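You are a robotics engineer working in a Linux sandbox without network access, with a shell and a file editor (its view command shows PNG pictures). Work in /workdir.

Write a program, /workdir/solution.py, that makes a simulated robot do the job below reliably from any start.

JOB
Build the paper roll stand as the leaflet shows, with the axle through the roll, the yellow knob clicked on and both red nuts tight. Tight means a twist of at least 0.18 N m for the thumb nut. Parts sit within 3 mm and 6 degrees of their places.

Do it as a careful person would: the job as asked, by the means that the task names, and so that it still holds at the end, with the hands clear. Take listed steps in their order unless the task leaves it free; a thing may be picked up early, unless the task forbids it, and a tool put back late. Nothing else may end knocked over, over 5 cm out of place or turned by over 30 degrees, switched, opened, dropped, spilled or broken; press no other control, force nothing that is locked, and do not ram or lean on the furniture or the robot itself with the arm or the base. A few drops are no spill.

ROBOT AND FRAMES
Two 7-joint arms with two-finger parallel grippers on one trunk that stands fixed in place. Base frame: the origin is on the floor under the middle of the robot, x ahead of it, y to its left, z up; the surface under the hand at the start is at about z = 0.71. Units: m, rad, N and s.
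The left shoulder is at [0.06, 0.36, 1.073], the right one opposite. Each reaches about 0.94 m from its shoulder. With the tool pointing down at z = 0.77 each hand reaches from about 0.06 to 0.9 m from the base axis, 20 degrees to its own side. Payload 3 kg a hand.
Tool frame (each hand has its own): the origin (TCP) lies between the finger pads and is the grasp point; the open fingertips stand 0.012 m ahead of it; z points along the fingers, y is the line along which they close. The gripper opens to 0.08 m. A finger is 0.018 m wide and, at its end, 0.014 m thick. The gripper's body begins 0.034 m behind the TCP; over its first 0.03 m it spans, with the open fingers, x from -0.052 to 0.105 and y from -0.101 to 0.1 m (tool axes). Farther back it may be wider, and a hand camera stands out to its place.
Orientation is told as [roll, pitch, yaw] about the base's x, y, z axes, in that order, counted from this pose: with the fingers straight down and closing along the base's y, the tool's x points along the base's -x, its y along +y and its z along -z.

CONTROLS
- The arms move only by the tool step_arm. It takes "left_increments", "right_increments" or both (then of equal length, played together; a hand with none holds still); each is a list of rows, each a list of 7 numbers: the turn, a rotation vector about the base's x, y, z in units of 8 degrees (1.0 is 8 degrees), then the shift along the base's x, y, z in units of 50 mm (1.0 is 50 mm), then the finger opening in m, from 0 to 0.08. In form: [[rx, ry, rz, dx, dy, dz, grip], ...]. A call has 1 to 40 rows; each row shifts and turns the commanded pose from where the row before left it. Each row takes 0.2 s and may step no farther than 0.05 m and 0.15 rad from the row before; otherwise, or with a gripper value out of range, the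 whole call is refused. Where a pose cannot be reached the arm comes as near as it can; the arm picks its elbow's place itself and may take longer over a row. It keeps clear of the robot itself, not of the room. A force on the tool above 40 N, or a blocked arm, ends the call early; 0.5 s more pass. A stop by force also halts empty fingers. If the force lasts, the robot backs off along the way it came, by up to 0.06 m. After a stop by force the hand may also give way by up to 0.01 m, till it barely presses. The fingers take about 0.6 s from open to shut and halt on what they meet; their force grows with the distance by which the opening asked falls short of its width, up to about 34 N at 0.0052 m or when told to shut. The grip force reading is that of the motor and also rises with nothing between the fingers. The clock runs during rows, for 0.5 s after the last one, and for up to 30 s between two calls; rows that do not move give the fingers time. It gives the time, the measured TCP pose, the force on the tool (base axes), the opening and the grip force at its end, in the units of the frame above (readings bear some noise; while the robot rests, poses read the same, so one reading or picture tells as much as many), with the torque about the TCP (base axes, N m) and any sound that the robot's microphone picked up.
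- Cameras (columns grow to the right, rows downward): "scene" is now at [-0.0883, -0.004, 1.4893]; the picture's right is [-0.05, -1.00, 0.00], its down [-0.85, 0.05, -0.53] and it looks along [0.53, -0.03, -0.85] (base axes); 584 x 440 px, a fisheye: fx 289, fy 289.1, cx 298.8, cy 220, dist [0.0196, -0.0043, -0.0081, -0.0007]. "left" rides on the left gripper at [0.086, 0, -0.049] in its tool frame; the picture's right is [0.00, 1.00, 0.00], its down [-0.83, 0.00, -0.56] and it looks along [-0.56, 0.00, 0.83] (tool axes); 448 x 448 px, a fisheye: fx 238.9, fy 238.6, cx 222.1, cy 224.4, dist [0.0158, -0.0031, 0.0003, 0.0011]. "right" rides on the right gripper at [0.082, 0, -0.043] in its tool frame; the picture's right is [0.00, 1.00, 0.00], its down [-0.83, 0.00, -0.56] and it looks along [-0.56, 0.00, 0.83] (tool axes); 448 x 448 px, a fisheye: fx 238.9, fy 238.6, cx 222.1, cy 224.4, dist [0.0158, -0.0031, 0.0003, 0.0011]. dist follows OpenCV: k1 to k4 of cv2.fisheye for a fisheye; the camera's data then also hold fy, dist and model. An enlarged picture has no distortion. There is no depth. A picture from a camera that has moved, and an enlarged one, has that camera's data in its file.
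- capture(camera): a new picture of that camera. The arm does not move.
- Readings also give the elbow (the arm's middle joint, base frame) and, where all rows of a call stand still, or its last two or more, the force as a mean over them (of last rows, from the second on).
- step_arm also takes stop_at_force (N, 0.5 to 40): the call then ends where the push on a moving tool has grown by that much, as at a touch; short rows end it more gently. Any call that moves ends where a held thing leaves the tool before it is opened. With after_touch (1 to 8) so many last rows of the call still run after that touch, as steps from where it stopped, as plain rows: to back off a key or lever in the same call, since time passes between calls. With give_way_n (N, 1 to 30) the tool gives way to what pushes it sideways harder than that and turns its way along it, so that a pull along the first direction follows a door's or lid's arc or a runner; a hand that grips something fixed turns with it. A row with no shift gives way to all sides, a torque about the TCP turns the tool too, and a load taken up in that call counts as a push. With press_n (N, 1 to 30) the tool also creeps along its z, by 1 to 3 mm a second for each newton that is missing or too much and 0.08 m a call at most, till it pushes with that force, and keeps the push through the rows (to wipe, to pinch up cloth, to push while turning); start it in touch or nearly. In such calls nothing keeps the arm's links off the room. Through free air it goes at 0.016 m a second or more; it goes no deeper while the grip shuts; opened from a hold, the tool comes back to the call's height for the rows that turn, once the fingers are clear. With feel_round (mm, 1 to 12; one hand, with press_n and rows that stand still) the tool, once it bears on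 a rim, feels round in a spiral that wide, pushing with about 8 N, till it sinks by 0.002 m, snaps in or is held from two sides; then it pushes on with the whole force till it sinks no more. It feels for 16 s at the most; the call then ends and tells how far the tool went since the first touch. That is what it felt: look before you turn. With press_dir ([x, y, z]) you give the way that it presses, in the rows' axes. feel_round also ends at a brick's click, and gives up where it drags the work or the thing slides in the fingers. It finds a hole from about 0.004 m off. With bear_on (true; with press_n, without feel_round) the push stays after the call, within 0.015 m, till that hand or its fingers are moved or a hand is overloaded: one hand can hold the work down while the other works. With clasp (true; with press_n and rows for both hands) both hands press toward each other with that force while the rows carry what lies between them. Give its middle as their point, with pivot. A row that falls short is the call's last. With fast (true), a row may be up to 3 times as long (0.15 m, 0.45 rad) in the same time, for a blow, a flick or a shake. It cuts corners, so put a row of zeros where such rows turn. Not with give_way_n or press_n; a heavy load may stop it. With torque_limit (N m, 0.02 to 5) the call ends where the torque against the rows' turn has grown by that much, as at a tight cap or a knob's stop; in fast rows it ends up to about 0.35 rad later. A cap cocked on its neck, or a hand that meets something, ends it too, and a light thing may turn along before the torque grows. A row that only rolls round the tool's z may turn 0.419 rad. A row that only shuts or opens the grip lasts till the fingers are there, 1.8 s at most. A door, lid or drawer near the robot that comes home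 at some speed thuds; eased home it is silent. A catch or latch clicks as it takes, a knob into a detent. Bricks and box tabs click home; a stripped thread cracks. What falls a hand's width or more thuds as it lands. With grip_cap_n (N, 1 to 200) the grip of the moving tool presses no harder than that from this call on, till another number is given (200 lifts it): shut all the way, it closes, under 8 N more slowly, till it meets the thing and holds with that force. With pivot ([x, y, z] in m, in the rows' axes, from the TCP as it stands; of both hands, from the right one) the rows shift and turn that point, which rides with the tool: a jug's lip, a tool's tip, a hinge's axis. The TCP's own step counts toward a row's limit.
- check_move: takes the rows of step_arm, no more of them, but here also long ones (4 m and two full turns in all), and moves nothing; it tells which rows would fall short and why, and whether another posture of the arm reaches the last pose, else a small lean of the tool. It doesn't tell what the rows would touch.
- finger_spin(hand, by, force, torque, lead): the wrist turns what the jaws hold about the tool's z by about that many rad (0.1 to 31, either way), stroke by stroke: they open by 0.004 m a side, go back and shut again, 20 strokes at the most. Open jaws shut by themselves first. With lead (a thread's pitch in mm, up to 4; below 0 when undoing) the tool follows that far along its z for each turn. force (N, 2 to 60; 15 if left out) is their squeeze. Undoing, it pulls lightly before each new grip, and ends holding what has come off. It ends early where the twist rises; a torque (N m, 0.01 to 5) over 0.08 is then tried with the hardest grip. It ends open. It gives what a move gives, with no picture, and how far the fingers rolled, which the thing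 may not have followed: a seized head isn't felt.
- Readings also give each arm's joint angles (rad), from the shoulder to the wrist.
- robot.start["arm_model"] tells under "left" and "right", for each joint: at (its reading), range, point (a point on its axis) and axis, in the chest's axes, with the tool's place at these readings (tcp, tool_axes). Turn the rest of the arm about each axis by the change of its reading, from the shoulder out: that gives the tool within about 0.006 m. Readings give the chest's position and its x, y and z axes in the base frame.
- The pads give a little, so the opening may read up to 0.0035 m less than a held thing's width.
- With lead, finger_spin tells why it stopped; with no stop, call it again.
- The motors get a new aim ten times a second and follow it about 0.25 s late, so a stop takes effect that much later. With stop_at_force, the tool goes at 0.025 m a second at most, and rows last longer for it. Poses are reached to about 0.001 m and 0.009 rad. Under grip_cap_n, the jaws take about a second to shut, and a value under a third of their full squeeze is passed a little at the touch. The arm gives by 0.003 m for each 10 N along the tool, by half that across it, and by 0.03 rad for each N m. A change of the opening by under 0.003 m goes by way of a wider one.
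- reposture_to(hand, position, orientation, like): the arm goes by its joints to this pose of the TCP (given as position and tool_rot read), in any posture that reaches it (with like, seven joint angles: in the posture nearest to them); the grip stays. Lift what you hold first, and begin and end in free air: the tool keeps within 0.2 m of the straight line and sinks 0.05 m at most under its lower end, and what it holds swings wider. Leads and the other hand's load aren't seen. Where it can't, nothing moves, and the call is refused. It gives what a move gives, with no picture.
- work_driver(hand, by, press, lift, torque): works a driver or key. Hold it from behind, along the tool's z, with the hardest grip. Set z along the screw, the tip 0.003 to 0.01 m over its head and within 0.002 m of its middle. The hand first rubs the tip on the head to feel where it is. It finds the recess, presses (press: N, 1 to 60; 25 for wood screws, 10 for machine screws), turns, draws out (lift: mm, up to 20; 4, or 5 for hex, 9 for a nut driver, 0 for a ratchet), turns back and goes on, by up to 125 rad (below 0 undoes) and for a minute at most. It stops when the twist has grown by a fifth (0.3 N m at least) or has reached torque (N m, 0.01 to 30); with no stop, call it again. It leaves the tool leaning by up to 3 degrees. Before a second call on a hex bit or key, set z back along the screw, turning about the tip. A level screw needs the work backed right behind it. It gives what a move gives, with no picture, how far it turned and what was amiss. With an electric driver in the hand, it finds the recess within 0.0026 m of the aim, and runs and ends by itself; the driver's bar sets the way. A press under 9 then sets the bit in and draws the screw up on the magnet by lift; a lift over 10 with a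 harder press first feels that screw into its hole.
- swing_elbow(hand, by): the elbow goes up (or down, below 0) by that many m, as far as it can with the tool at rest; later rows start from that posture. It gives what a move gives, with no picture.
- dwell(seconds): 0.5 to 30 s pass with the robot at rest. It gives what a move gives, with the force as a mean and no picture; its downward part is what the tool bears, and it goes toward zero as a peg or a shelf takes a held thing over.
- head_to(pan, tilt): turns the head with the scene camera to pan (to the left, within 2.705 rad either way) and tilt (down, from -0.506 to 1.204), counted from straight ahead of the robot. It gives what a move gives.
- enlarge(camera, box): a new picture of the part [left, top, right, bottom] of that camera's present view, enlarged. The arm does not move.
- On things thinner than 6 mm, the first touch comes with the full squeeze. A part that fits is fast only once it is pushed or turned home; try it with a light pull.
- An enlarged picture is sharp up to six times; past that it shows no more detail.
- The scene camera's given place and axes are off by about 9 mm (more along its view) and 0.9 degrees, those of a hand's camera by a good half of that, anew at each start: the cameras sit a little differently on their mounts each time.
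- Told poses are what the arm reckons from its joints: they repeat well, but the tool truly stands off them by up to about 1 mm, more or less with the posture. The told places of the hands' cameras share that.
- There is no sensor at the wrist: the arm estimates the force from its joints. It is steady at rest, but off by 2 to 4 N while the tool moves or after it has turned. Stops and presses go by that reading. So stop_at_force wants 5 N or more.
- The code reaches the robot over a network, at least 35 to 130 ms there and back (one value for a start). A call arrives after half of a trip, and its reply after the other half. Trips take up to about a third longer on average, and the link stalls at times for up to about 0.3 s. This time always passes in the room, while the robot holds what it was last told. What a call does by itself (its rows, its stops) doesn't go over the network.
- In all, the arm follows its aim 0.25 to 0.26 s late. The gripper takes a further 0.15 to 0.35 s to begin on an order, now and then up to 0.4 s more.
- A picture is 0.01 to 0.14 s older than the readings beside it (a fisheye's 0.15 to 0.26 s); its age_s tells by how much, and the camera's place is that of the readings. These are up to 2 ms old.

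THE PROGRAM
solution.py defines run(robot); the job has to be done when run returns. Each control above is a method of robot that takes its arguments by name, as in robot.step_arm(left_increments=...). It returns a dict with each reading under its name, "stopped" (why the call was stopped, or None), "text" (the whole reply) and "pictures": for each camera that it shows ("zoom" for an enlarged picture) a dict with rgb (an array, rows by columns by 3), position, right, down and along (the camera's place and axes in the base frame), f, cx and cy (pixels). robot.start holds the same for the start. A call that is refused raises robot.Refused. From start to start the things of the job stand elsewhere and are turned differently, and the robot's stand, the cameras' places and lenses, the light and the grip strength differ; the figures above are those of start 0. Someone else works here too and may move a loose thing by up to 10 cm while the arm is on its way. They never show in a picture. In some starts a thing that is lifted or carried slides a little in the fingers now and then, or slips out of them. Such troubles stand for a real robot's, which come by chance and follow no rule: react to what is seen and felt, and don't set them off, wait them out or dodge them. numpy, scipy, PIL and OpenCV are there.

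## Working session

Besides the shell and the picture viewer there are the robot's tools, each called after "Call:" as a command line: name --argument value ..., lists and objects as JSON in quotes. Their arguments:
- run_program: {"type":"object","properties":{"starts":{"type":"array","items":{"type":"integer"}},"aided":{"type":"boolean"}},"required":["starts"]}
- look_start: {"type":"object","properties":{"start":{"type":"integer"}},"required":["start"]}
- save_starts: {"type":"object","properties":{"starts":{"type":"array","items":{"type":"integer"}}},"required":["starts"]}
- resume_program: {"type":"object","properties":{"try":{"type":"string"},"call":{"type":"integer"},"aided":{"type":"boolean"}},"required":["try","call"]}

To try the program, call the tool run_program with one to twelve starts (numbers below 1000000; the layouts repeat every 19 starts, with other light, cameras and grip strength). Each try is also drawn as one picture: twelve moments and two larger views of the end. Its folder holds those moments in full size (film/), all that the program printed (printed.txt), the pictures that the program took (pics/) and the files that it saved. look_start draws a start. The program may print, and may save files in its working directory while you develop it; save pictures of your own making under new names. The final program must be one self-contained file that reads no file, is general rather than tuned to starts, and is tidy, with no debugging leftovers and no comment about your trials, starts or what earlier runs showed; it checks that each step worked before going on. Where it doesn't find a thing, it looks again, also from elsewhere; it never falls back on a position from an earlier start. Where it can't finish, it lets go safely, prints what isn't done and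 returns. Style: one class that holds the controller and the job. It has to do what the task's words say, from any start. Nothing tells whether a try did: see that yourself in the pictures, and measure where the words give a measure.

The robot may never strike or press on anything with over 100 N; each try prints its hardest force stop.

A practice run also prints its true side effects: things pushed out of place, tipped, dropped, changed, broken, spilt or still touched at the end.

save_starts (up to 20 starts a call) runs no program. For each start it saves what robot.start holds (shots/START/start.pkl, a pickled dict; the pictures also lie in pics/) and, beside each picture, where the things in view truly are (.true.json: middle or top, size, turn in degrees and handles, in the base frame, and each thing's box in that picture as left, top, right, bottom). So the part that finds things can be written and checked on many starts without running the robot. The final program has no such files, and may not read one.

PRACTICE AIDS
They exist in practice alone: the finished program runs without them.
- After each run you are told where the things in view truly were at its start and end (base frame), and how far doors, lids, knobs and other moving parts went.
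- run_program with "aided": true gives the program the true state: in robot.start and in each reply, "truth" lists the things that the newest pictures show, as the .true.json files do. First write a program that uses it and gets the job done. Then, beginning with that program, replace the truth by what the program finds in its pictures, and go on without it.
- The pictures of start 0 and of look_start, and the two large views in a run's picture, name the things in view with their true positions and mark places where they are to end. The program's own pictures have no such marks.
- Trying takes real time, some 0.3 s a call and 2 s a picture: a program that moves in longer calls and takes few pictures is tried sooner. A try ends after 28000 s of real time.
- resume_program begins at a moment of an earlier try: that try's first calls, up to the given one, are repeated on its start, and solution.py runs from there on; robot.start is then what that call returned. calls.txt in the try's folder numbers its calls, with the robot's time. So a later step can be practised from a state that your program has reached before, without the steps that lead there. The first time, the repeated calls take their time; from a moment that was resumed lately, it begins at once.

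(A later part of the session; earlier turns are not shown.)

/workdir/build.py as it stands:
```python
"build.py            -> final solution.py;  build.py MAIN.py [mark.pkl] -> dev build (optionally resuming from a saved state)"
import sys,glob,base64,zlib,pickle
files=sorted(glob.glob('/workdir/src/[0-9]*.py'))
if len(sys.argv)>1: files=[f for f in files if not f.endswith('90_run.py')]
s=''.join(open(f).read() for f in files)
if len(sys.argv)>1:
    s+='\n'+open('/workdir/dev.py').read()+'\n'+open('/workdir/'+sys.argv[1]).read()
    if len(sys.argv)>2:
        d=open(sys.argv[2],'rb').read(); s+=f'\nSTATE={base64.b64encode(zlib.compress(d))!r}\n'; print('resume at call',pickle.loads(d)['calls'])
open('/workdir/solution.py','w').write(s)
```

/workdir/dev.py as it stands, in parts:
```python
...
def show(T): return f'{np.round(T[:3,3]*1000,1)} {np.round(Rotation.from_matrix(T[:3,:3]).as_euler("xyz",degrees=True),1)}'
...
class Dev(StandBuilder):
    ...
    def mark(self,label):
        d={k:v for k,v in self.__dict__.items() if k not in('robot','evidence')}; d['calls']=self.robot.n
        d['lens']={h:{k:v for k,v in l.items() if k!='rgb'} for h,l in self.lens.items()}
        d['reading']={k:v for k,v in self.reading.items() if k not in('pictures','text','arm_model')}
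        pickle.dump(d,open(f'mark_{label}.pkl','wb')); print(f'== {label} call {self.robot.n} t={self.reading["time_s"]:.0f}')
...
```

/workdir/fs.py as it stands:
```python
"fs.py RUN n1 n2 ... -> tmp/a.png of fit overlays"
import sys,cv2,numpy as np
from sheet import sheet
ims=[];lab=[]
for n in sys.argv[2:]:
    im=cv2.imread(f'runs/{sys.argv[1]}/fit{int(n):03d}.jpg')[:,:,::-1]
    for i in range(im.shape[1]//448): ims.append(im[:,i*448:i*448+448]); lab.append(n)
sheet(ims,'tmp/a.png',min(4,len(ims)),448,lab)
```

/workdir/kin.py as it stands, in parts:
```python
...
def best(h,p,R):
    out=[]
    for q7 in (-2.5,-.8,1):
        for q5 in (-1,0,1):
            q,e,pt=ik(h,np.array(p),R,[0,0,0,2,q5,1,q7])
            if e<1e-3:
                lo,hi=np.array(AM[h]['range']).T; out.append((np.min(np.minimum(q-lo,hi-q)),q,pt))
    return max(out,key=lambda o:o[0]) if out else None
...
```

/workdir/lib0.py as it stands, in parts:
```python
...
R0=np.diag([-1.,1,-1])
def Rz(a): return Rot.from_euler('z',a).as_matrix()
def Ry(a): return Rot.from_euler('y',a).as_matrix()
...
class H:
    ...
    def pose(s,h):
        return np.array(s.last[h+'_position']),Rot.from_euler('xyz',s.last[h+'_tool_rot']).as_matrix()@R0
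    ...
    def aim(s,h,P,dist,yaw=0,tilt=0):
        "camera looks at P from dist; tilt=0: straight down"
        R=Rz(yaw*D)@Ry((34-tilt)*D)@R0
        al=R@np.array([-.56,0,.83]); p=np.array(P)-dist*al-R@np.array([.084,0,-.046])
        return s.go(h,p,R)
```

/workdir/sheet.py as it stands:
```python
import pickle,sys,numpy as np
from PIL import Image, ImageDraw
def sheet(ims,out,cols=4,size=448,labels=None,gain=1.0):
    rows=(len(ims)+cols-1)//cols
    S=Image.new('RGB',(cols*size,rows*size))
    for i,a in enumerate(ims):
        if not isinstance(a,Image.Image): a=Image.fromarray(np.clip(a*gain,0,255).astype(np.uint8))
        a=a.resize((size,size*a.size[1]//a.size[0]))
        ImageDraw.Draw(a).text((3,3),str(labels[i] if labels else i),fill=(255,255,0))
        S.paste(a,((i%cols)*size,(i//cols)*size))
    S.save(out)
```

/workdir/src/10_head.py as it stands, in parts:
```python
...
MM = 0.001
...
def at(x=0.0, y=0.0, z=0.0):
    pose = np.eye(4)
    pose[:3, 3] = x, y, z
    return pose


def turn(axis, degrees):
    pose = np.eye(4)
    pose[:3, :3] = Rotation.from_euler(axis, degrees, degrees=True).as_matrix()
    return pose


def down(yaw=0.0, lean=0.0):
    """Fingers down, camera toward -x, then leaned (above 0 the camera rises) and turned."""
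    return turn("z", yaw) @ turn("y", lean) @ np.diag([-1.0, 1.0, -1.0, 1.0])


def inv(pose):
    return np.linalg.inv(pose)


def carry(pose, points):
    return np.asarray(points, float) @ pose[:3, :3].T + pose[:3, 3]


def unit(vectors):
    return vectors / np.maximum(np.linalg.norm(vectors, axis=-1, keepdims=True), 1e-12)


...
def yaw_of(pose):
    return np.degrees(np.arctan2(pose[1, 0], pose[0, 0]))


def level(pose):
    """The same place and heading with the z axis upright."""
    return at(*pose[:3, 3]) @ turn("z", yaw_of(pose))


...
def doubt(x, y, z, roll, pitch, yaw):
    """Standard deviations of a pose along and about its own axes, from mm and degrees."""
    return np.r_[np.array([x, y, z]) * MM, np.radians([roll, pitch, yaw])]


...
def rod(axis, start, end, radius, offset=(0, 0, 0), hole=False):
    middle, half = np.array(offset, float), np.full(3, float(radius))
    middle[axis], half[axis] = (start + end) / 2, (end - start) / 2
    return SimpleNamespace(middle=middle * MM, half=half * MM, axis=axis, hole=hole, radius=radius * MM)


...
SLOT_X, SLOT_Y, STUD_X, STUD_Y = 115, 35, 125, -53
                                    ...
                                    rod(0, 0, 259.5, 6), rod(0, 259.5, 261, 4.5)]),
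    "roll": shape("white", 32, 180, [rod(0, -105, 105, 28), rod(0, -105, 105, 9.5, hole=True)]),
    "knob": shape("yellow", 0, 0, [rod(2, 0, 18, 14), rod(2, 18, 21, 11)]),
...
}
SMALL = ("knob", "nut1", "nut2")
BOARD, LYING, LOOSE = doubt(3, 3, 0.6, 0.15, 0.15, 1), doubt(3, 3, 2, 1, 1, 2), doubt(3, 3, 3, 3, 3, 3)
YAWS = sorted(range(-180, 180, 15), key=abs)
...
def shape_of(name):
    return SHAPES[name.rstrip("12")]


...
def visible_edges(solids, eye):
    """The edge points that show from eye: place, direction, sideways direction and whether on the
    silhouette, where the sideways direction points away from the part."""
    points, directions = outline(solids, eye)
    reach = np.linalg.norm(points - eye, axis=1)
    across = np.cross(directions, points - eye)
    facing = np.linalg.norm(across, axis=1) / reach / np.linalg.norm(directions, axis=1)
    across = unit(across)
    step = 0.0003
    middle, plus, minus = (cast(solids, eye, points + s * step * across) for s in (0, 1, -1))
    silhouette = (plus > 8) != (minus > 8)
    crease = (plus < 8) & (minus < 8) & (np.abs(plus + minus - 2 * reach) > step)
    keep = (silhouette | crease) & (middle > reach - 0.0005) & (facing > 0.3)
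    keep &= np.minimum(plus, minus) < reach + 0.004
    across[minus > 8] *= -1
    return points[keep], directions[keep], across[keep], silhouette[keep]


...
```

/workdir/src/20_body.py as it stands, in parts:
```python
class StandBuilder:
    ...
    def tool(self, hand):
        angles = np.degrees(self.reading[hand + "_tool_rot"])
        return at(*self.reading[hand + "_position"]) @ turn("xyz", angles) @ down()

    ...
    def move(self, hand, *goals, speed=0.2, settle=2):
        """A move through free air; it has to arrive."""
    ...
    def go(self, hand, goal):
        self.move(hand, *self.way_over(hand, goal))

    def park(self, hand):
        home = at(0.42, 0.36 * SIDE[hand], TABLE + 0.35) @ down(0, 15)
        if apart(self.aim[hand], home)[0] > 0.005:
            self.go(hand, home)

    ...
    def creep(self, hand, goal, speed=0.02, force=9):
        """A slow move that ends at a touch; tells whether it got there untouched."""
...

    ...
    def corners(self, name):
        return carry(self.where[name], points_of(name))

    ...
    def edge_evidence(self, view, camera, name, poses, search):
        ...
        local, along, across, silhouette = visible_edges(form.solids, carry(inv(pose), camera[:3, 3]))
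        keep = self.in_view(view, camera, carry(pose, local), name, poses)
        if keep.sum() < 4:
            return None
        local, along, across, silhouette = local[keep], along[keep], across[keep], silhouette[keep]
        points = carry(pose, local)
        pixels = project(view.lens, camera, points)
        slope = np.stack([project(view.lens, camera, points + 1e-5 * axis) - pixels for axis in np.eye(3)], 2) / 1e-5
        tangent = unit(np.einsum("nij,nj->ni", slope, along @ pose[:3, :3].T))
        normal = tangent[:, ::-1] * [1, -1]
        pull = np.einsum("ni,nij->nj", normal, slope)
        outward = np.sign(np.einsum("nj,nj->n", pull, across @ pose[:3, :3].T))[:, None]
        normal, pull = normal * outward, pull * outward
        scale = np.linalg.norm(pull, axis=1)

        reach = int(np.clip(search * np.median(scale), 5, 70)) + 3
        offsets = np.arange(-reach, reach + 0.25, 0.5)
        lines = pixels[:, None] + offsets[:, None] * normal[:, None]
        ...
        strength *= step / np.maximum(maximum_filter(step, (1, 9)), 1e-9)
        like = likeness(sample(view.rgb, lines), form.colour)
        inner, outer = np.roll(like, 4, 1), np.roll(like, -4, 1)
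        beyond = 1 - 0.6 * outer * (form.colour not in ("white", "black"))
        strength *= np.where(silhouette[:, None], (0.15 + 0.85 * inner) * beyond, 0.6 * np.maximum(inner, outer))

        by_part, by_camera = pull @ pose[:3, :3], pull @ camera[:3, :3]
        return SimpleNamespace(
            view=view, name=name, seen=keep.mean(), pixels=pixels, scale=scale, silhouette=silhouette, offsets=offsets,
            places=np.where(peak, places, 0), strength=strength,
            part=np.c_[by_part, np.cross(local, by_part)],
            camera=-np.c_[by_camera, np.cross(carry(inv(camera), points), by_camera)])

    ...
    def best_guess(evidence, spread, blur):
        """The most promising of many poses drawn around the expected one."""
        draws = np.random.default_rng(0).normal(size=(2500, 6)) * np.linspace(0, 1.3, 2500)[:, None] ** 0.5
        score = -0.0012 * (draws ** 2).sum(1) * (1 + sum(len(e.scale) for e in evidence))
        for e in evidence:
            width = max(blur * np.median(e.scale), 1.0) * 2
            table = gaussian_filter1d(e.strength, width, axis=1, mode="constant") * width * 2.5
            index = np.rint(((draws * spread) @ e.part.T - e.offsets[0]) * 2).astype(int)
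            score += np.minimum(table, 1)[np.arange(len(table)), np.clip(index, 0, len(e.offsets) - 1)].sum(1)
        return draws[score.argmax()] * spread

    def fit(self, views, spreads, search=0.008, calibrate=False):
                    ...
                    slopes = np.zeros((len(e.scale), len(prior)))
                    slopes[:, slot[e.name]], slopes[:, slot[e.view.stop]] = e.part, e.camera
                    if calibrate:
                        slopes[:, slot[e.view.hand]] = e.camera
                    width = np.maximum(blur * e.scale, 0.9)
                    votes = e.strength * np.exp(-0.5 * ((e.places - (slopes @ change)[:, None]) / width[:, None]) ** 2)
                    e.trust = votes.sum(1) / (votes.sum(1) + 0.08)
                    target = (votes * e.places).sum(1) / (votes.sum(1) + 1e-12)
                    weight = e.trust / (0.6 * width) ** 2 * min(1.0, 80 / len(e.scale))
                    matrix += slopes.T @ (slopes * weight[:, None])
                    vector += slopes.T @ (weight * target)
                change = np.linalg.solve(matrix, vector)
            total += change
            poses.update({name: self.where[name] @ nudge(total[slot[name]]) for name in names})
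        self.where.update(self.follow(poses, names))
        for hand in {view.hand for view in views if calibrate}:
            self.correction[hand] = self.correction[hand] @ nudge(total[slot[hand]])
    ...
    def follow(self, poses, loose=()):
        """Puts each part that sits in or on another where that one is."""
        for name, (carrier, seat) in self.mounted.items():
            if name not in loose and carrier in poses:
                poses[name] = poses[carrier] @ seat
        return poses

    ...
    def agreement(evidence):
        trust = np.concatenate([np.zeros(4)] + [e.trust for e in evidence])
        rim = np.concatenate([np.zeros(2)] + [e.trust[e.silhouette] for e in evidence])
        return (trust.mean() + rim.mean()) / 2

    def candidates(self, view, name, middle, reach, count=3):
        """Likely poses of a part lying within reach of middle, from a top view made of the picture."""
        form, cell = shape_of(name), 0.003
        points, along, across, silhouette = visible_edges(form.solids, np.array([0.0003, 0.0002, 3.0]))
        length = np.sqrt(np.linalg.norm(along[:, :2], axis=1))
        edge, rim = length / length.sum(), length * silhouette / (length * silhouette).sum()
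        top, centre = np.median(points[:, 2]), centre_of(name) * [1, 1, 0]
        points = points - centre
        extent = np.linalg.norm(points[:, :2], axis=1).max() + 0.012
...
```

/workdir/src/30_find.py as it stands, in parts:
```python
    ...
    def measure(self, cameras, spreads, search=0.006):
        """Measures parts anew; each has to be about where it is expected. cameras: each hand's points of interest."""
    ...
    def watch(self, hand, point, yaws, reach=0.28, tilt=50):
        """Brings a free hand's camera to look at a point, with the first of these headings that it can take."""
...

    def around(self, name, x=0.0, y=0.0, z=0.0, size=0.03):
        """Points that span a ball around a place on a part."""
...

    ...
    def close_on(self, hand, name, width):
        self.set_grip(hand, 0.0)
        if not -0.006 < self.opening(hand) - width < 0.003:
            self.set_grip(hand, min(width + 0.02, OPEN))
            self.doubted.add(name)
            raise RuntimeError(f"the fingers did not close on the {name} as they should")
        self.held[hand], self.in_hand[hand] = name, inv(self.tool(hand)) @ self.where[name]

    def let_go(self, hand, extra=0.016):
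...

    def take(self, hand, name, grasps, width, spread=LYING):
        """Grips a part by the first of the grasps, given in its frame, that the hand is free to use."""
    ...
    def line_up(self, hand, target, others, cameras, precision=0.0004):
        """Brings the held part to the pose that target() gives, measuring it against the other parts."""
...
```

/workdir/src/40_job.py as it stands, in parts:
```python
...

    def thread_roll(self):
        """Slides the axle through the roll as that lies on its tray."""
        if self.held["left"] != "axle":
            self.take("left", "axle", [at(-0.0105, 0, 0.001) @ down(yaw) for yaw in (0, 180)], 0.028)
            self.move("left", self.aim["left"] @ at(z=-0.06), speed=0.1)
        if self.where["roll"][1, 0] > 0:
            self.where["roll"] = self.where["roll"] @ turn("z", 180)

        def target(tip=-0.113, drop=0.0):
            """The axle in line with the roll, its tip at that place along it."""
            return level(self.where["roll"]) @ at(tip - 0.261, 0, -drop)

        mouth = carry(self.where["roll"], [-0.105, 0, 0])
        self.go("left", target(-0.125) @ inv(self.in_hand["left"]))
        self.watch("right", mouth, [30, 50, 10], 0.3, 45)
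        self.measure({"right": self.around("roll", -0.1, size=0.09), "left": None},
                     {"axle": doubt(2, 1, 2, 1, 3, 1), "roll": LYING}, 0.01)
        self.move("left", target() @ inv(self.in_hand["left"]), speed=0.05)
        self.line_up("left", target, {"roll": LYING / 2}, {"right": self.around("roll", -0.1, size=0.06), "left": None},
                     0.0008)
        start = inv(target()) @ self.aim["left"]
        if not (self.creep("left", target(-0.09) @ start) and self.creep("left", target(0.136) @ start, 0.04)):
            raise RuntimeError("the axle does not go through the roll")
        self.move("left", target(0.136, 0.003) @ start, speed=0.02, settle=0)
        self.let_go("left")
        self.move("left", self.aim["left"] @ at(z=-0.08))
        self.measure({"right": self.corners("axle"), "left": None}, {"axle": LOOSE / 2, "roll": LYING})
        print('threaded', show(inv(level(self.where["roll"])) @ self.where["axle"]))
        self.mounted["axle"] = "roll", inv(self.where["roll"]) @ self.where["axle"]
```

View /workdir/tmp/a.png

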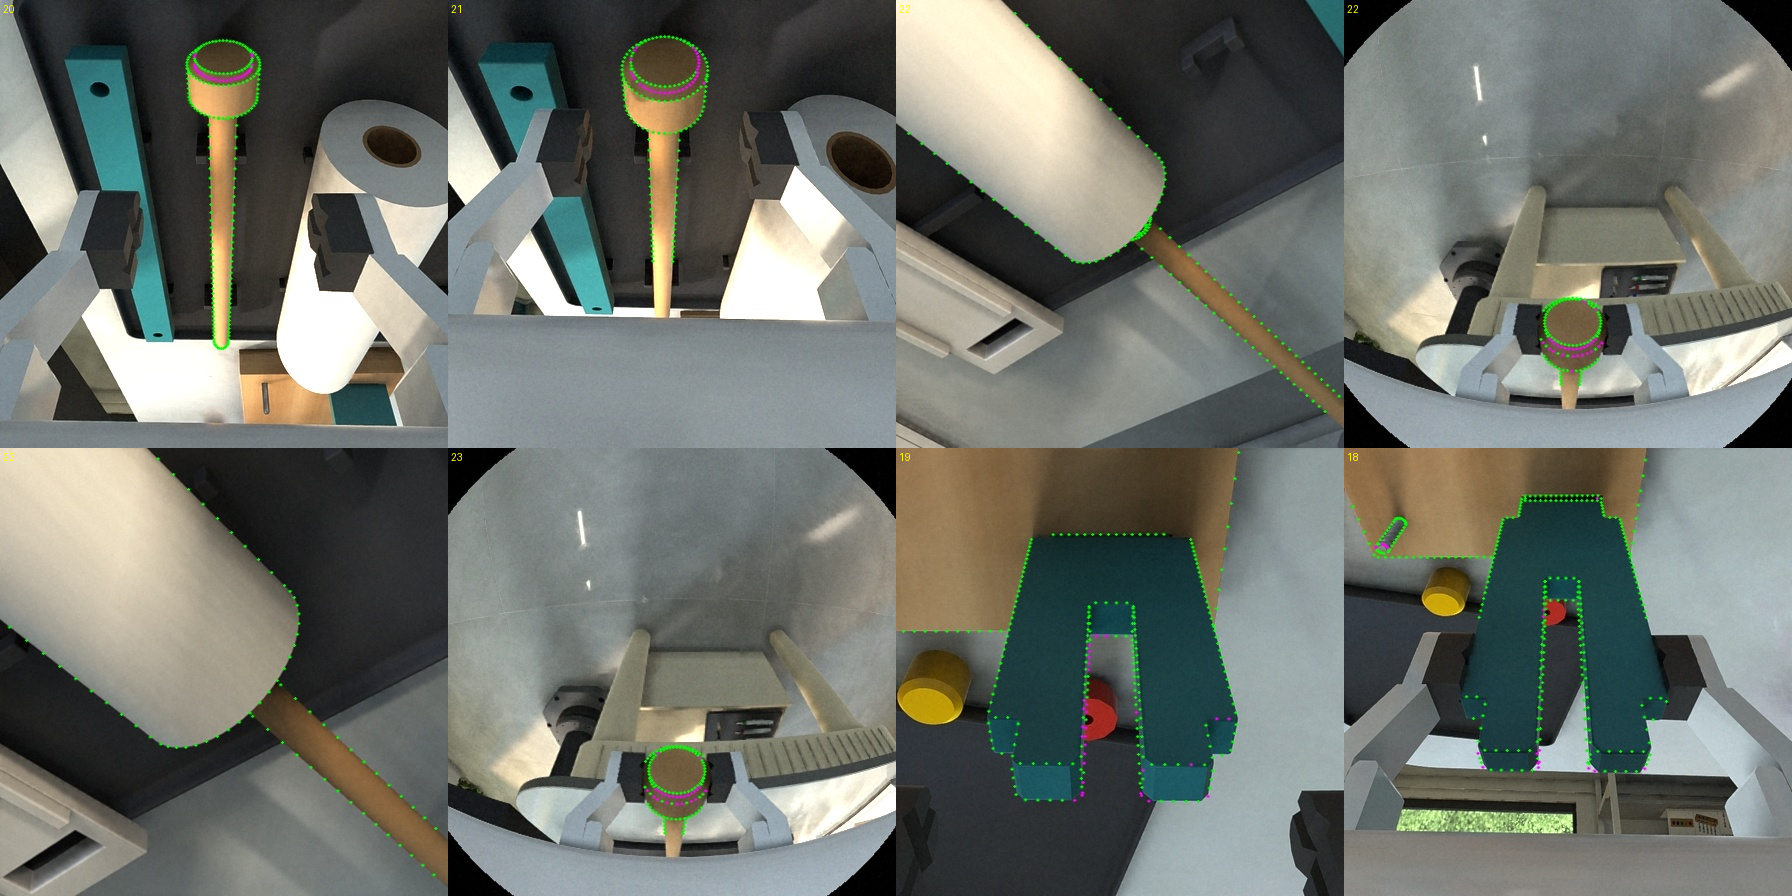

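View /workdir/runs/008_start0/film.png

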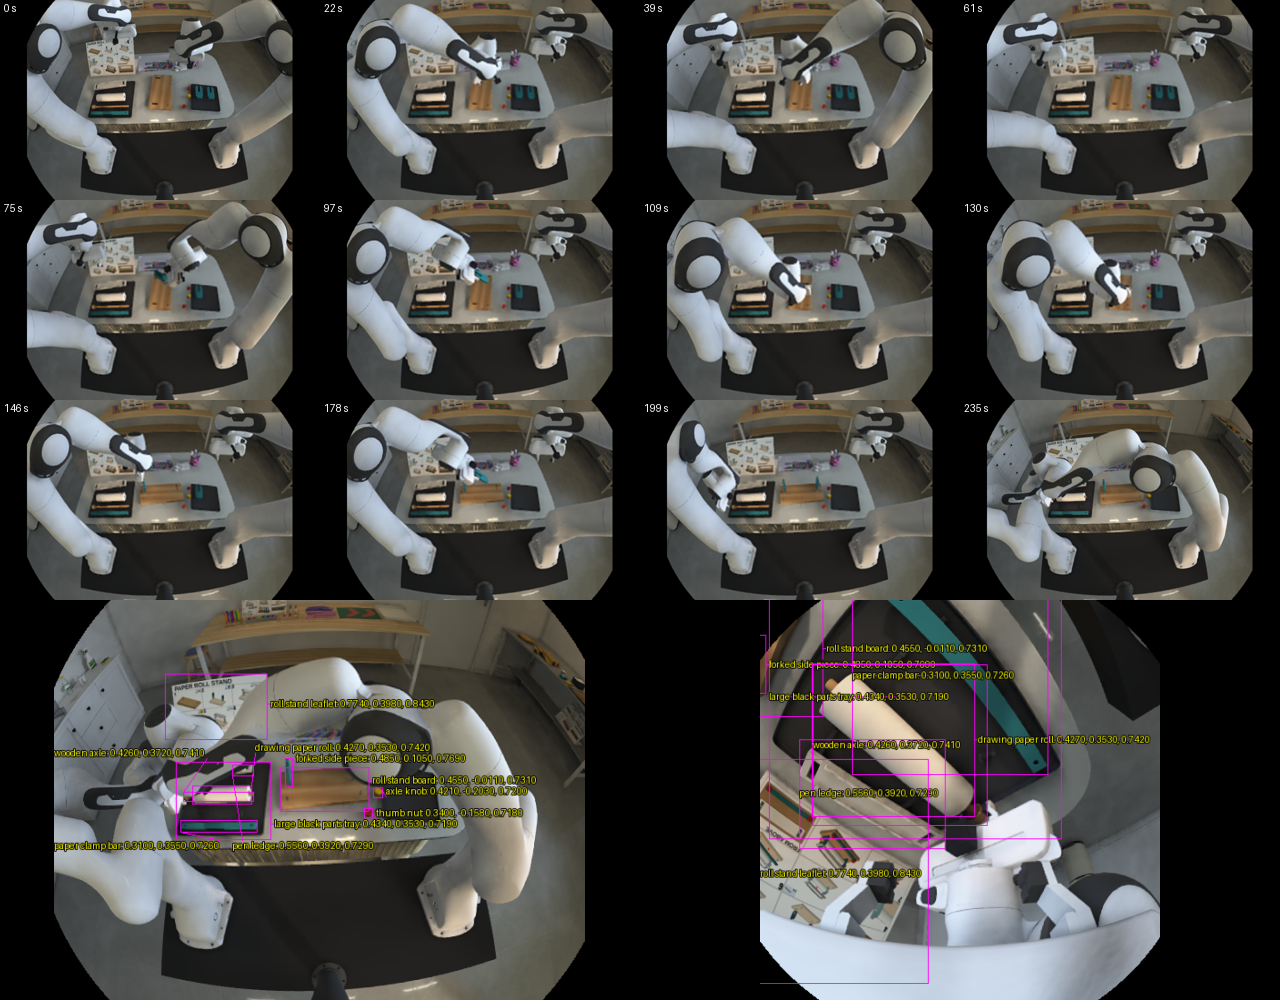

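```bash
cd /workdir && python3 - <<'EOF'
j=open('src/40_job.py').read()
old=j[j.index('    def thread_roll('):]
new='''    def thread_roll(self):
        """Slides the axle through the roll as that lies on its tray, sighting along it."""
        if self.held["left"] != "axle":
            self.watch("left", self.where["roll"][:3, 3], [-90, -60, 0], 0.24, 30)
            self.measure({"left": self.corners("roll")}, {"roll": LYING})
            self.take("left", "axle", [at(-0.0115, 0, 0.002) @ down(0, -12)], 0.028)
        if self.where["roll"][1, 0] > 0:
            self.where["roll"] = self.where["roll"] @ turn("z", 180)

        def target(tip=-0.115, drop=0.0):
            """The axle in line with the roll, its tip at that place along it."""
            return level(self.where["roll"]) @ at(tip - AXLE, 0, -drop)

        self.go("left", target(-0.125) @ inv(self.in_hand["left"]))
        self.measure({"left": None}, {"axle": doubt(3, 0.5, 3, 1, 3, 0.5)}, 0.01)
        self.move("left", target() @ inv(self.in_hand["left"]), speed=0.05)
        self.line_up("left", target, {"roll": doubt(0.5, 1, 1, 0.2, 0.2, 0.2)},
                     {"left": self.around("axle", 0.1, size=0.02)}, 0.0008)
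        if not self.creep("left", target(0.12) @ inv(target()) @ self.aim["left"], 0.04):
            raise RuntimeError("the axle does not go through the roll")
        self.measure({"left": self.around("axle", 0.02, size=0.04)},
                     {"axle": LOOSE / 3, "roll": doubt(4, 1, 1, 0.2, 0.2, 0.2)})
        self.creep("left", target(AXLE - 0.125, 0.003) @ inv(self.in_hand["left"]))
        self.let_go("left")
        self.move("left", self.aim["left"] @ at(z=-0.08))
        self.measure({"left": self.corners("axle")}, {"axle": LOOSE / 2, "roll": LYING / 2})
        self.where["roll"] = level(self.where["roll"])
        print('threaded', show(inv(level(self.where["roll"])) @ self.where["axle"]))
        self.mounted["axle"] = "roll", at(carry(inv(self.where["roll"]), self.where["axle"][:3, 3])[0], 0, -0.0035)

    def mount_roll(self):
        if self.held["left"] != "roll":
            if "axle" not in self.mounted:
                self.thread_roll()
            self.take("left", "roll", [at(0.015, 0, 0.003) @ down(), at(-0.015, 0, 0.003) @ down(180)], 0.056)

        def target(height=0.129):
            """The roll over the stand, with equal room to the side piece for its end and for the axle's head."""
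            shift = np.clip(-(self.mounted["axle"][1][0, 3] + 0.125) / 2, -0.002, 0.002)
            return self.where["board"] @ at(shift, SLOT_Y * MM, height)

        self.go("left", target() @ inv(self.in_hand["left"]))
        self.watch("right", carry(self.where["board"], [0.06, 0.035, 0.07]), [45, 60, 30, 75], 0.3, 52)
        both = np.vstack([self.corners(name) for name in ("axle", "fork1", "fork2")])
        self.line_up("left", target, {"board": BOARD / 2}, {"right": both, "left": None}, 0.0007)
        if not self.creep("left", target(AXLE_Z - 0.002) @ inv(target()) @ self.aim["left"]):
            raise RuntimeError("the axle does not go down into the side pieces")
        self.let_go("left")
        self.move("left", self.aim["left"] @ at(z=-0.07))
        self.where["axle"] = self.where["axle"] @ at(z=0.005)
        del self.mounted["axle"]
        self.measure({"right": both, "left": None}, {"roll": LOOSE / 2, "axle": LOOSE / 2, "board": BOARD / 2})
        for name, height in (("axle", AXLE_Z), ("roll", AXLE_Z - 0.0035)):
            print(name, show(inv(self.where["board"]) @ self.where[name]))
            self.mounted[name] = "board", at(carry(inv(self.where["board"]), self.where[name][:3, 3])[0], SLOT_Y * MM, height)
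        self.park("right")

    def mount_knob(self):
        if self.held["right"] != "knob":
            self.where["knob"] = at(*self.where["knob"][:3, 3])
            self.take("right", "knob", [at(z=0.017) @ down(yaw, -15) for yaw in YAWS], 0.028)
        if self.held["left"] != "axle":
            self.take("left", "axle", [at(-0.0165) @ down(0, -30)], 0.028, LOOSE / 2)
            self.creep("left", self.where["board"] @ at(-0.1225, SLOT_Y * MM, AXLE_Z) @ inv(self.in_hand["left"]))

        def target(gap=0.004):
            return self.where["axle"] @ at(AXLE + gap) @ turn("y", 90)

        self.go("right", at(z=0.04) @ target(0.03) @ inv(self.in_hand["right"]))
        self.move("right", target(0.015) @ inv(self.in_hand["right"]), speed=0.1)
        self.mark('knob0')
        self.measure({"right": self.around("axle", AXLE, size=0.05)}, {"knob": LOOSE / 2, "board": BOARD / 2})
'''
j=j.replace(old,new)
open('src/40_job.py','w').write(j)
h=open('src/10_head.py').read()
h=h.replace('''SMALL = (''','''AXLE, AXLE_Z = 0.261, 0.045  # the shaft's length, and its height over the board
SMALL = (''')
open('src/10_head.py','w').write(h)
f=open('src/30_find.py').read()
f=f.replace('''        self.held[hand], self.in_hand[hand] = name,''','''        if not shape_of(name).period:
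            self.where[name] = at(*self.where[name][:3, 3]) @ turn("z", yaw_of(self.tool(hand) @ down()))
        self.held[hand], self.in_hand[hand] = name,''')
open('src/30_find.py','w').write(f)
b=open('src/20_body.py').read()
b=b.replace("            if name not in loose and carrier in poses:","            if name not in (*loose, *self.held.values()) and carrier in poses:")
open('src/20_body.py','w').write(b)
EOF
cat > t.py <<'EOF'
def main(s):
    s.thread_roll(); s.mark('thread')
    s.mount_roll(); s.mark('roll')
    s.mount_knob(); s.mark('knob')
EOF
python3 build.py t.py runs/008_start0/mark_fork2.pkl
python3 - <<'EOF'
exec(open('/workdir/kin.py').read())
for h,yaw,le,p in (('right',-90,75,(.49,-.17,.775)),('right',-70,75,(.53,-.16,.775)),('right',-110,75,(.44,-.17,.775)),('right',-90,75,(.65,-.17,.775)),('right',-90,75,(.39,-.08,.775)),('left',90,50,(.40,.14,.74)),('left',90,50,(.31,.5,.735)),('left',90,50,(.58,.55,.735)),('left',-90,-30,(.49,.13,.775))):
    R=Rz(yaw*D)@Ry(le*D)@R0; o=best(h,p,R)
    print(h,yaw,le,p,None if o is None else (round(o[0],2),o[1],o[2][:,2]))
print(AM['right']['range'])
EOF
```

```text
resume at call 112
right -90 75 (0.49, -0.17, 0.775) (np.float64(0.74), array([-0.04,  0.66,  0.07,  2.29,  1.52,  1.27,  0.2 ]), array([1.07, 1.07, 1.32, 1.27, 0.91, 0.91, 0.8 ]))
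right -70 75 (0.53, -0.16, 0.775) (np.float64(0.93), array([0.01, 0.8 , 0.04, 1.97, 1.17, 1.42, 0.37]), array([1.07, 1.07, 1.29, 1.23, 0.91, 0.91, 0.8 ]))
right -110 75 (0.44, -0.17, 0.775) (np.float64(0.46), array([-0.09,  0.57,  0.15,  2.58,  1.96,  1.23, -0.03]), array([1.07, 1.07, 1.34, 1.3 , 0.91, 0.91, 0.8 ]))
right -90 75 (0.65, -0.17, 0.775) (np.float64(0.83), array([-0.06,  0.9 ,  0.09,  1.77,  1.41,  1.28,  0.5 ]), array([1.07, 1.07, 1.27, 1.21, 0.9 , 0.9 , 0.8 ]))
right -90 75 (0.39, -0.08, 0.775) (np.float64(0.52), array([0.11, 0.59, 0.18, 2.51, 1.82, 1.2 , 0.02]), array([1.07, 1.07, 1.34, 1.29, 0.91, 0.91, 0.8 ]))
left 90 50 (0.4, 0.14, 0.74) (np.float64(0.51), array([0.15, 0.5 , 0.18, 2.53, 1.79, 0.76, 0.12]), array([1.07, 1.07, 1.35, 1.31, 0.94, 0.94, 0.8 ]))
left 90 50 (0.31, 0.5, 0.735) (np.float64(0.51), array([-0.53,  0.52, -0.22,  2.53,  0.85,  1.02,  0.  ]), array([1.07, 1.07, 1.35, 1.31, 0.94, 0.94, 0.8 ]))
left 90 50 (0.58, 0.55, 0.735) (np.float64(0.86), array([-0.54,  0.87, -0.02,  1.72,  0.77,  1.23,  0.48]), array([1.07, 1.07, 1.28, 1.21, 0.93, 0.93, 0.8 ]))
left -90 -30 (0.49, 0.13, 0.775) (np.float64(0.68), array([ 0.36,  0.45,  0.1 ,  2.36,  1.37,  0.44, -2.42]), array([1.07, 1.07, 1.36, 1.32, 0.99, 0.99, 0.86]))
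[[-2.86234, 2.86234], [-1.72788, 1.72788], [-2.86234, 2.86234], [0.10472, 3.03687], [-2.86234, 2.86234], [-0.57596, 3.12414], [-3.64774, 2.07694]]<string>:17: RuntimeWarning: divide by zero encountered in scalar divide
```

Call:
resume_program --try "008_start0" --call 112

```text
start 0: the program ran to its end; ended at 215 s after 17 calls; force stops 0; side effects: roll axle is still touched; picture: runs/009_start0/film.png
truly, at the start (base frame, m): roll stand board middle [0.476, -0.011, 0.731], turned -7.0 degrees; forked side piece middle [0.452, -0.285, 0.72], turned -62.0 degrees; forked side piece middle [0.441, -0.374, 0.72], turned -62.0 degrees; wooden axle middle [0.359, 0.353, 0.729], turned 179.0 degrees; drawing paper roll middle [0.427, 0.353, 0.742], turned 179.0 degrees; pen ledge middle [0.556, 0.392, 0.729], turned 95.0 degrees; paper clamp bar middle [0.309, 0.355, 0.726], turned -91.0 degrees; thumb nut middle [0.34, -0.158, 0.718], turned 0.0 degrees; thumb nut middle [0.489, -0.214, 0.718], turned -143.0 degrees; axle knob middle [0.421, -0.204, 0.72], turned 9.0 degrees; pine green marker cap middle [0.737, -0.291, 0.826], turned -74.0 degrees; small black parts tray middle [0.408, -0.324, 0.715], turned -99.0 degrees; emerald green marker cap middle [0.683, -0.147, 0.716], turned -77.0 degrees; salmon marker cap middle [0.749, -0.28, 0.829], turned -101.0 degrees; rose pink marker cap middle [0.697, -0.139, 0.716], turned -79.0 degrees; yellow marker cap middle [0.762, -0.272, 0.825], turned -96.0 degrees
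truly, at the end (base frame, m): roll stand board middle [0.455, -0.011, 0.731], turned -87.0 degrees; forked side piece middle [0.496, -0.125, 0.769], turned 92.0 degrees; forked side piece middle [0.485, 0.105, 0.769], turned 92.0 degrees; wooden axle middle [0.433, 0.608, 0.743], turned 179.0 degrees; drawing paper roll middle [0.427, 0.353, 0.742], turned 179.0 degrees; pen ledge middle [0.556, 0.392, 0.729], turned 95.0 degrees; paper clamp bar middle [0.31, 0.355, 0.726], turned -91.0 degrees; thumb nut middle [0.34, -0.158, 0.718], turned 0.0 degrees; thumb nut middle [0.489, -0.214, 0.718], turned -143.0 degrees; axle knob middle [0.421, -0.203, 0.72], turned 10.0 degrees; small black parts tray middle [0.409, -0.324, 0.715], turned -99.0 degrees; large black parts tray middle [0.434, 0.353, 0.719], turned -91.0 degrees; lilac marker cap middle [0.735, -0.331, 0.82], turned 26.0 degrees; pine green marker cap middle [0.737, -0.291, 0.826], turned -74.0 degrees; mint green marker cap middle [0.749, -0.323, 0.823], turned 41.0 degrees; salmon marker cap middle [0.749, -0.28, 0.829], turned -101.0 degrees
 fit 1 #116 v[0] roll 0.86 [ 0.4 -1.7 -2.1] [-0.  -0.2  0.1]
 fit 2 #120 v[1] axle 0.83 [-0.1  0.5 -0.3] [0.  0.7 0.1]
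 fit 3 #122 v[2] axle 0.77 [ 0.1 -0.  -0.2] [-0.  0. -0.]
 #124 t=207 step_arm {'stop_at_force': 9} l [361.7 485.1 730.1] F[-0.4  0.6  0.2] T[-0.17 -0.22  0.04] o45.5 
 fit 4 #127 v[3] axle 0.81 [ 0.4  0.  -0.5] [ 0.  -0.2 -0.4]
 fit 5 #129 v[4] axle 0.79 [-0.5  0.5  0.2] [-0.  -0.   0.2] | roll 0.42 [-0.5 -0.8  0.8] [0.  0.4 0.3]
 fit 6 #129 v[4] axle 0.71 [1.  0.4 0.2] [ 0. -1. -0.] | roll 0.43 [-1.2 -1.  -0.1] [0.  0.2 0.1]
Traceback (most recent call last):
  File "solution.py", line 1095, in main
    s.thread_roll(); s.mark('thread')
    ~~~~~~~~~~~~~^^
  File "solution.py", line 974, in thread_roll
    self.line_up("left", target, {"roll": doubt(0.5, 1, 1, 0.2, 0.2, 0.2)},
    ~~~~~~~~~~~~^^^^^^^^^^^^^^^^^^^^^^^^^^^^^^^^^^^^^^^^^^^^^^^^^^^^^^^^^^^
  File "solution.py", line 823, in line_up
    self.measure(cameras, {name: doubt(2, 2, 2, 2, 2, 2) / (1 + attempt), **others})
    ~~~~~~~~~~~~^^^^^^^^^^^^^^^^^^^^^^^^^^^^^^^^^^^^^^^^^^^^^^^^^^^^^^^^^^^^^^^^^^^^
  File "solution.py", line 778, in measure
    raise RuntimeError(f"the {min(shares, key=shares.get)} is not where it was")
RuntimeError: the roll is not where it was
```

```bash
cd /workdir && python3 fs.py 009_start0 1 3 4 5
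```

```text
(no output)
```

View /workdir/tmp/a.png

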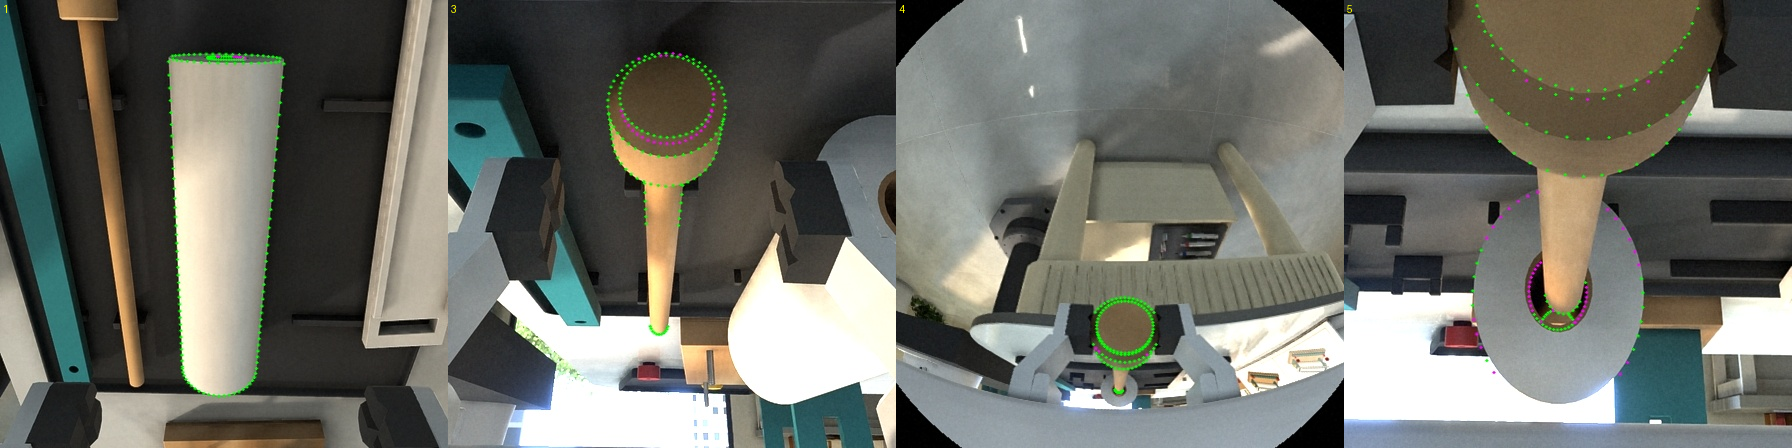

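```bash
cd /workdir && python3 - <<'EOF'
h=open('src/10_head.py').read()
h=h.replace("(facing > 0.3)","(facing > 0.05)").replace("rod(0, -105, 105, 9.5, hole=True)","rod(0, -105, 105, 11, hole=True)")
open('src/10_head.py','w').write(h)
b=open('src/20_body.py').read()
b=b.replace('''        tangent = unit(np.einsum("nij,nj->ni", slope, along @ pose[:3, :3].T))
''','''        tangent = np.einsum("nij,nj->ni", slope, along @ pose[:3, :3].T)
        length, tangent = np.minimum(np.linalg.norm(tangent, axis=1) / 4, 1), unit(tangent)
''')
b=b.replace("silhouette=silhouette, offsets=offsets,\n            places","silhouette=silhouette,\n            length=length, offsets=offsets, places")
b=b.replace("sum(len(e.scale) for e in evidence))","sum(e.length.sum() for e in evidence))")
b=b.replace("np.clip(index, 0, len(e.offsets) - 1)].sum(1)","np.clip(index, 0, len(e.offsets) - 1)] @ e.length")
b=b.replace("weight = e.trust / (0.6 * width) ** 2 * min(1.0, 80 / len(e.scale))","weight = e.trust * e.length / (0.6 * width) ** 2 * min(1.0, 80 / e.length.sum())")
old=b[b.index("        trust = np.concatenate([np.zeros(4)]"):b.index("    def candidates(")]
b=b.replace(old,'''        def share(weights):
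            return sum(e.trust @ w for e, w in zip(evidence, weights)) / (sum(w.sum() for w in weights) + 0.5)

        return (share([e.length for e in evidence]) + share([e.length * e.silhouette for e in evidence])) / 2

''')
open('src/20_body.py','w').write(b)
EOF
python3 build.py t.py runs/008_start0/mark_fork2.pkl
```

```text
resume at call 112
```

Call:
resume_program --try "008_start0" --call 112

```text
start 0: the program ran to its end; ended at 307 s after 81 calls; force stops 0; side effects: roll axle is still touched; roll knob is still touched; picture: runs/010_start0/film.png
truly, at the start (base frame, m): roll stand board middle [0.476, -0.011, 0.731], turned -7.0 degrees; forked side piece middle [0.452, -0.285, 0.72], turned -62.0 degrees; forked side piece middle [0.441, -0.374, 0.72], turned -62.0 degrees; wooden axle middle [0.359, 0.353, 0.729], turned 179.0 degrees; drawing paper roll middle [0.427, 0.353, 0.742], turned 179.0 degrees; pen ledge middle [0.556, 0.392, 0.729], turned 95.0 degrees; paper clamp bar middle [0.309, 0.355, 0.726], turned -91.0 degrees; thumb nut middle [0.34, -0.158, 0.718], turned 0.0 degrees; thumb nut middle [0.489, -0.214, 0.718], turned -143.0 degrees; axle knob middle [0.421, -0.204, 0.72], turned 9.0 degrees; pine green marker cap middle [0.737, -0.291, 0.826], turned -74.0 degrees; small black parts tray middle [0.408, -0.324, 0.715], turned -99.0 degrees; emerald green marker cap middle [0.683, -0.147, 0.716], turned -77.0 degrees; salmon marker cap middle [0.749, -0.28, 0.829], turned -101.0 degrees; rose pink marker cap middle [0.697, -0.139, 0.716], turned -79.0 degrees; yellow marker cap middle [0.762, -0.272, 0.825], turned -96.0 degrees
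truly, at the end (base frame, m): roll stand board middle [0.455, -0.011, 0.731], turned -87.0 degrees; forked side piece middle [0.496, -0.126, 0.77], turned 93.0 degrees; forked side piece middle [0.486, 0.105, 0.769], turned 92.0 degrees; wooden axle middle [0.491, -0.007, 0.775], turned 2.0 degrees; drawing paper roll middle [0.49, -0.013, 0.771], turned -177.0 degrees; pen ledge middle [0.556, 0.392, 0.729], turned 95.0 degrees; paper clamp bar middle [0.31, 0.355, 0.726], turned -91.0 degrees; thumb nut middle [0.34, -0.158, 0.718], turned 0.0 degrees; thumb nut middle [0.489, -0.214, 0.718], turned -143.0 degrees; axle knob middle [0.497, -0.174, 0.775], turned -178.0 degrees; small black parts tray middle [0.409, -0.324, 0.715], turned -99.0 degrees; emerald green marker cap middle [0.683, -0.147, 0.716], turned -77.0 degrees; emerald green marker middle [0.695, -0.201, 0.716], turned -79.0 degrees; rose pink marker cap middle [0.697, -0.139, 0.716], turned -79.0 degrees; rose pink marker middle [0.708, -0.193, 0.716], turned -77.0 degrees; peach marker cap middle [0.714, -0.158, 0.716], turned -77.0 degrees
fit 7 #133 v[6] axle 0.87 [ 0.1 -0.1  0.2] [-0. -0.  0.] | roll 0.62 [-0.2 -0.4 -0.2] [-0.   0.1 -0. ]
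 fit 8 #133 v[6] axle 0.80 [ 1.9 -0.2 -0.1] [ 0.  -0.3 -0. ] | roll 0.63 [-0.5 -0.6 -0.3] [0.  0.1 0. ]
 fit 9 #135 v[7] axle 0.87 [-0.5  0.2  0. ] [0.  0.3 0. ] | roll 0.64 [ 0.2 -0.3 -0. ] [-0.   0.1 -0.3]
 #136 t=229 step_arm {'stop_at_force': 9} l [429.5 507.5 744.3] F[ 0.1  2.2 -0.5] T[-0.23  0.19  0.27] o26.7 
 fit 10 #137 v[8] axle 0.80 [-0.3 -0.5 -0.1] [ 0.  -0.2 -0.5] | roll 0.80 [ 0.6  0.9 -0.6] [-0.  -0.2  0.4]
 #138 t=231 step_arm {'stop_at_force': 9} l [430.9 490.2 740.5] F[-1.   0.2 -0.5] T[-0.17 -0.24 -0.12] o26.7 
 fit 11 #142 v[9] axle 0.81 [-0.2 -0.3 -0.2] [-0.  -0.5  0.2] | roll 0.85 [-0.3  0.6  0.4] [-0.  -0.1  0.2]
threaded [-126.     0.5   -3.7] [-0.  -0.5 -0.2]
== thread call 142 t=234
 fit 12 #146 v[10] roll 0.92 [0.6 0.3 0.2] [-0.   0.  -0.1]
 fit 13 #148 v[11] roll 0.92 [-1.9  0.  -0.3] [-0.  -0.2  0. ]
 #150 t=244 step_arm {'stop_at_force': 9} l [427.4 339.2 744.9] F[-0.5  0.2  0.5] T[ 0.09 -0.24  0.  ] o73.7 
 fit 14 #156 v[12, 13] roll 0.89 [1.8 0.4 0.3] [-0.   0.1 -0. ] | board 0.87 [-0.9 -0.3 -0.4] [-0.  -0.   0.1]
 fit 15 #160 v[14, 15] roll 0.89 [-0.3 -0.1 -0. ] [-0.  0.  0.] | board 0.86 [-0.1 -0.3 -0.4] [-0.  -0.1 -0. ]
 fit 16 #163 v[16, 17] roll 0.88 [ 0.1  0.3 -0.3] [ 0.  -0.1 -0.1] | board 0.86 [-0.1  0.1 -0.3] [-0.1 -0.   0. ]
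 #164 t=264 step_arm {'stop_at_force': 9} l [491.  -23.5 775.8] F[-2.4  0.8 -2.3] T[ 0.09 -0.17  0.03] o55.5 
 fit 17 #168 v[18, 19] roll 0.88 [-0.5 -0.8 -1.1] [ 0.  -0.2  0.1] | axle 0.74 [-2.8 -0.4  0.1] [0.  1.6 1.6] | board 0.83 [ 0.5  0.3 -0.4] [-0.1 -0.1  0.1]
axle [-128.2   35.1   45. ] [-0.2  1.8  1.5]
roll [ 0.1 34.3 41.7] [-0.2  0.  -0. ]
== roll call 169 t=270
 fit 18 #174 v[20] knob 0.68 [ 1.   2.6 -1.1] [ 0.5 -0.1 -0. ]
 fit 19 #176 v[21] knob 0.66 [ 0.2 -0.   0.1] [ 0.  0. -0.]
 #178 t=282 step_arm {'stop_at_force': 9} r [ 421.1 -202.7  726.5] F[ 0.5  2.1 -1. ] T[-0.02  0.09 -0.02] o46.0 
 fit 20 #183 v[22] axle 0.83 [ 2.  -0.7 -0.4] [ 0.  -0.3 -0.1]
 fit 21 #185 v[23] axle 0.88 [ 0.1 -0.1 -0.1] [ 0.  -0.1  0.1]
 #187 t=293 step_arm {'stop_at_force': 9} l [484.1 133.9 773. ] F[-0.5 -0.8 -0.2] T[ 0.09 -0.23 -0.16] o46.5 
 #189 t=295 step_arm {'stop_at_force': 9} l [484.9 130.9 773.1] F[-0.8  1.  -0.5] T[ 0.08 -0.17  0.11] o26.7 
== knob0 call 192 t=307
 fit 22 #193 v[24] knob 0.73 [-2.9  0.8 -0.3] [0.8 0.3 0. ] | board 0.84 [-1.3 -0.  -0.2] [-0.1  0.   0. ]
== knob call 193 t=307
```

```bash
cd /workdir && python3 fs.py 010_start0 9 10 11 13 16 17 19 21 22 7
```

```text
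(no output)
```

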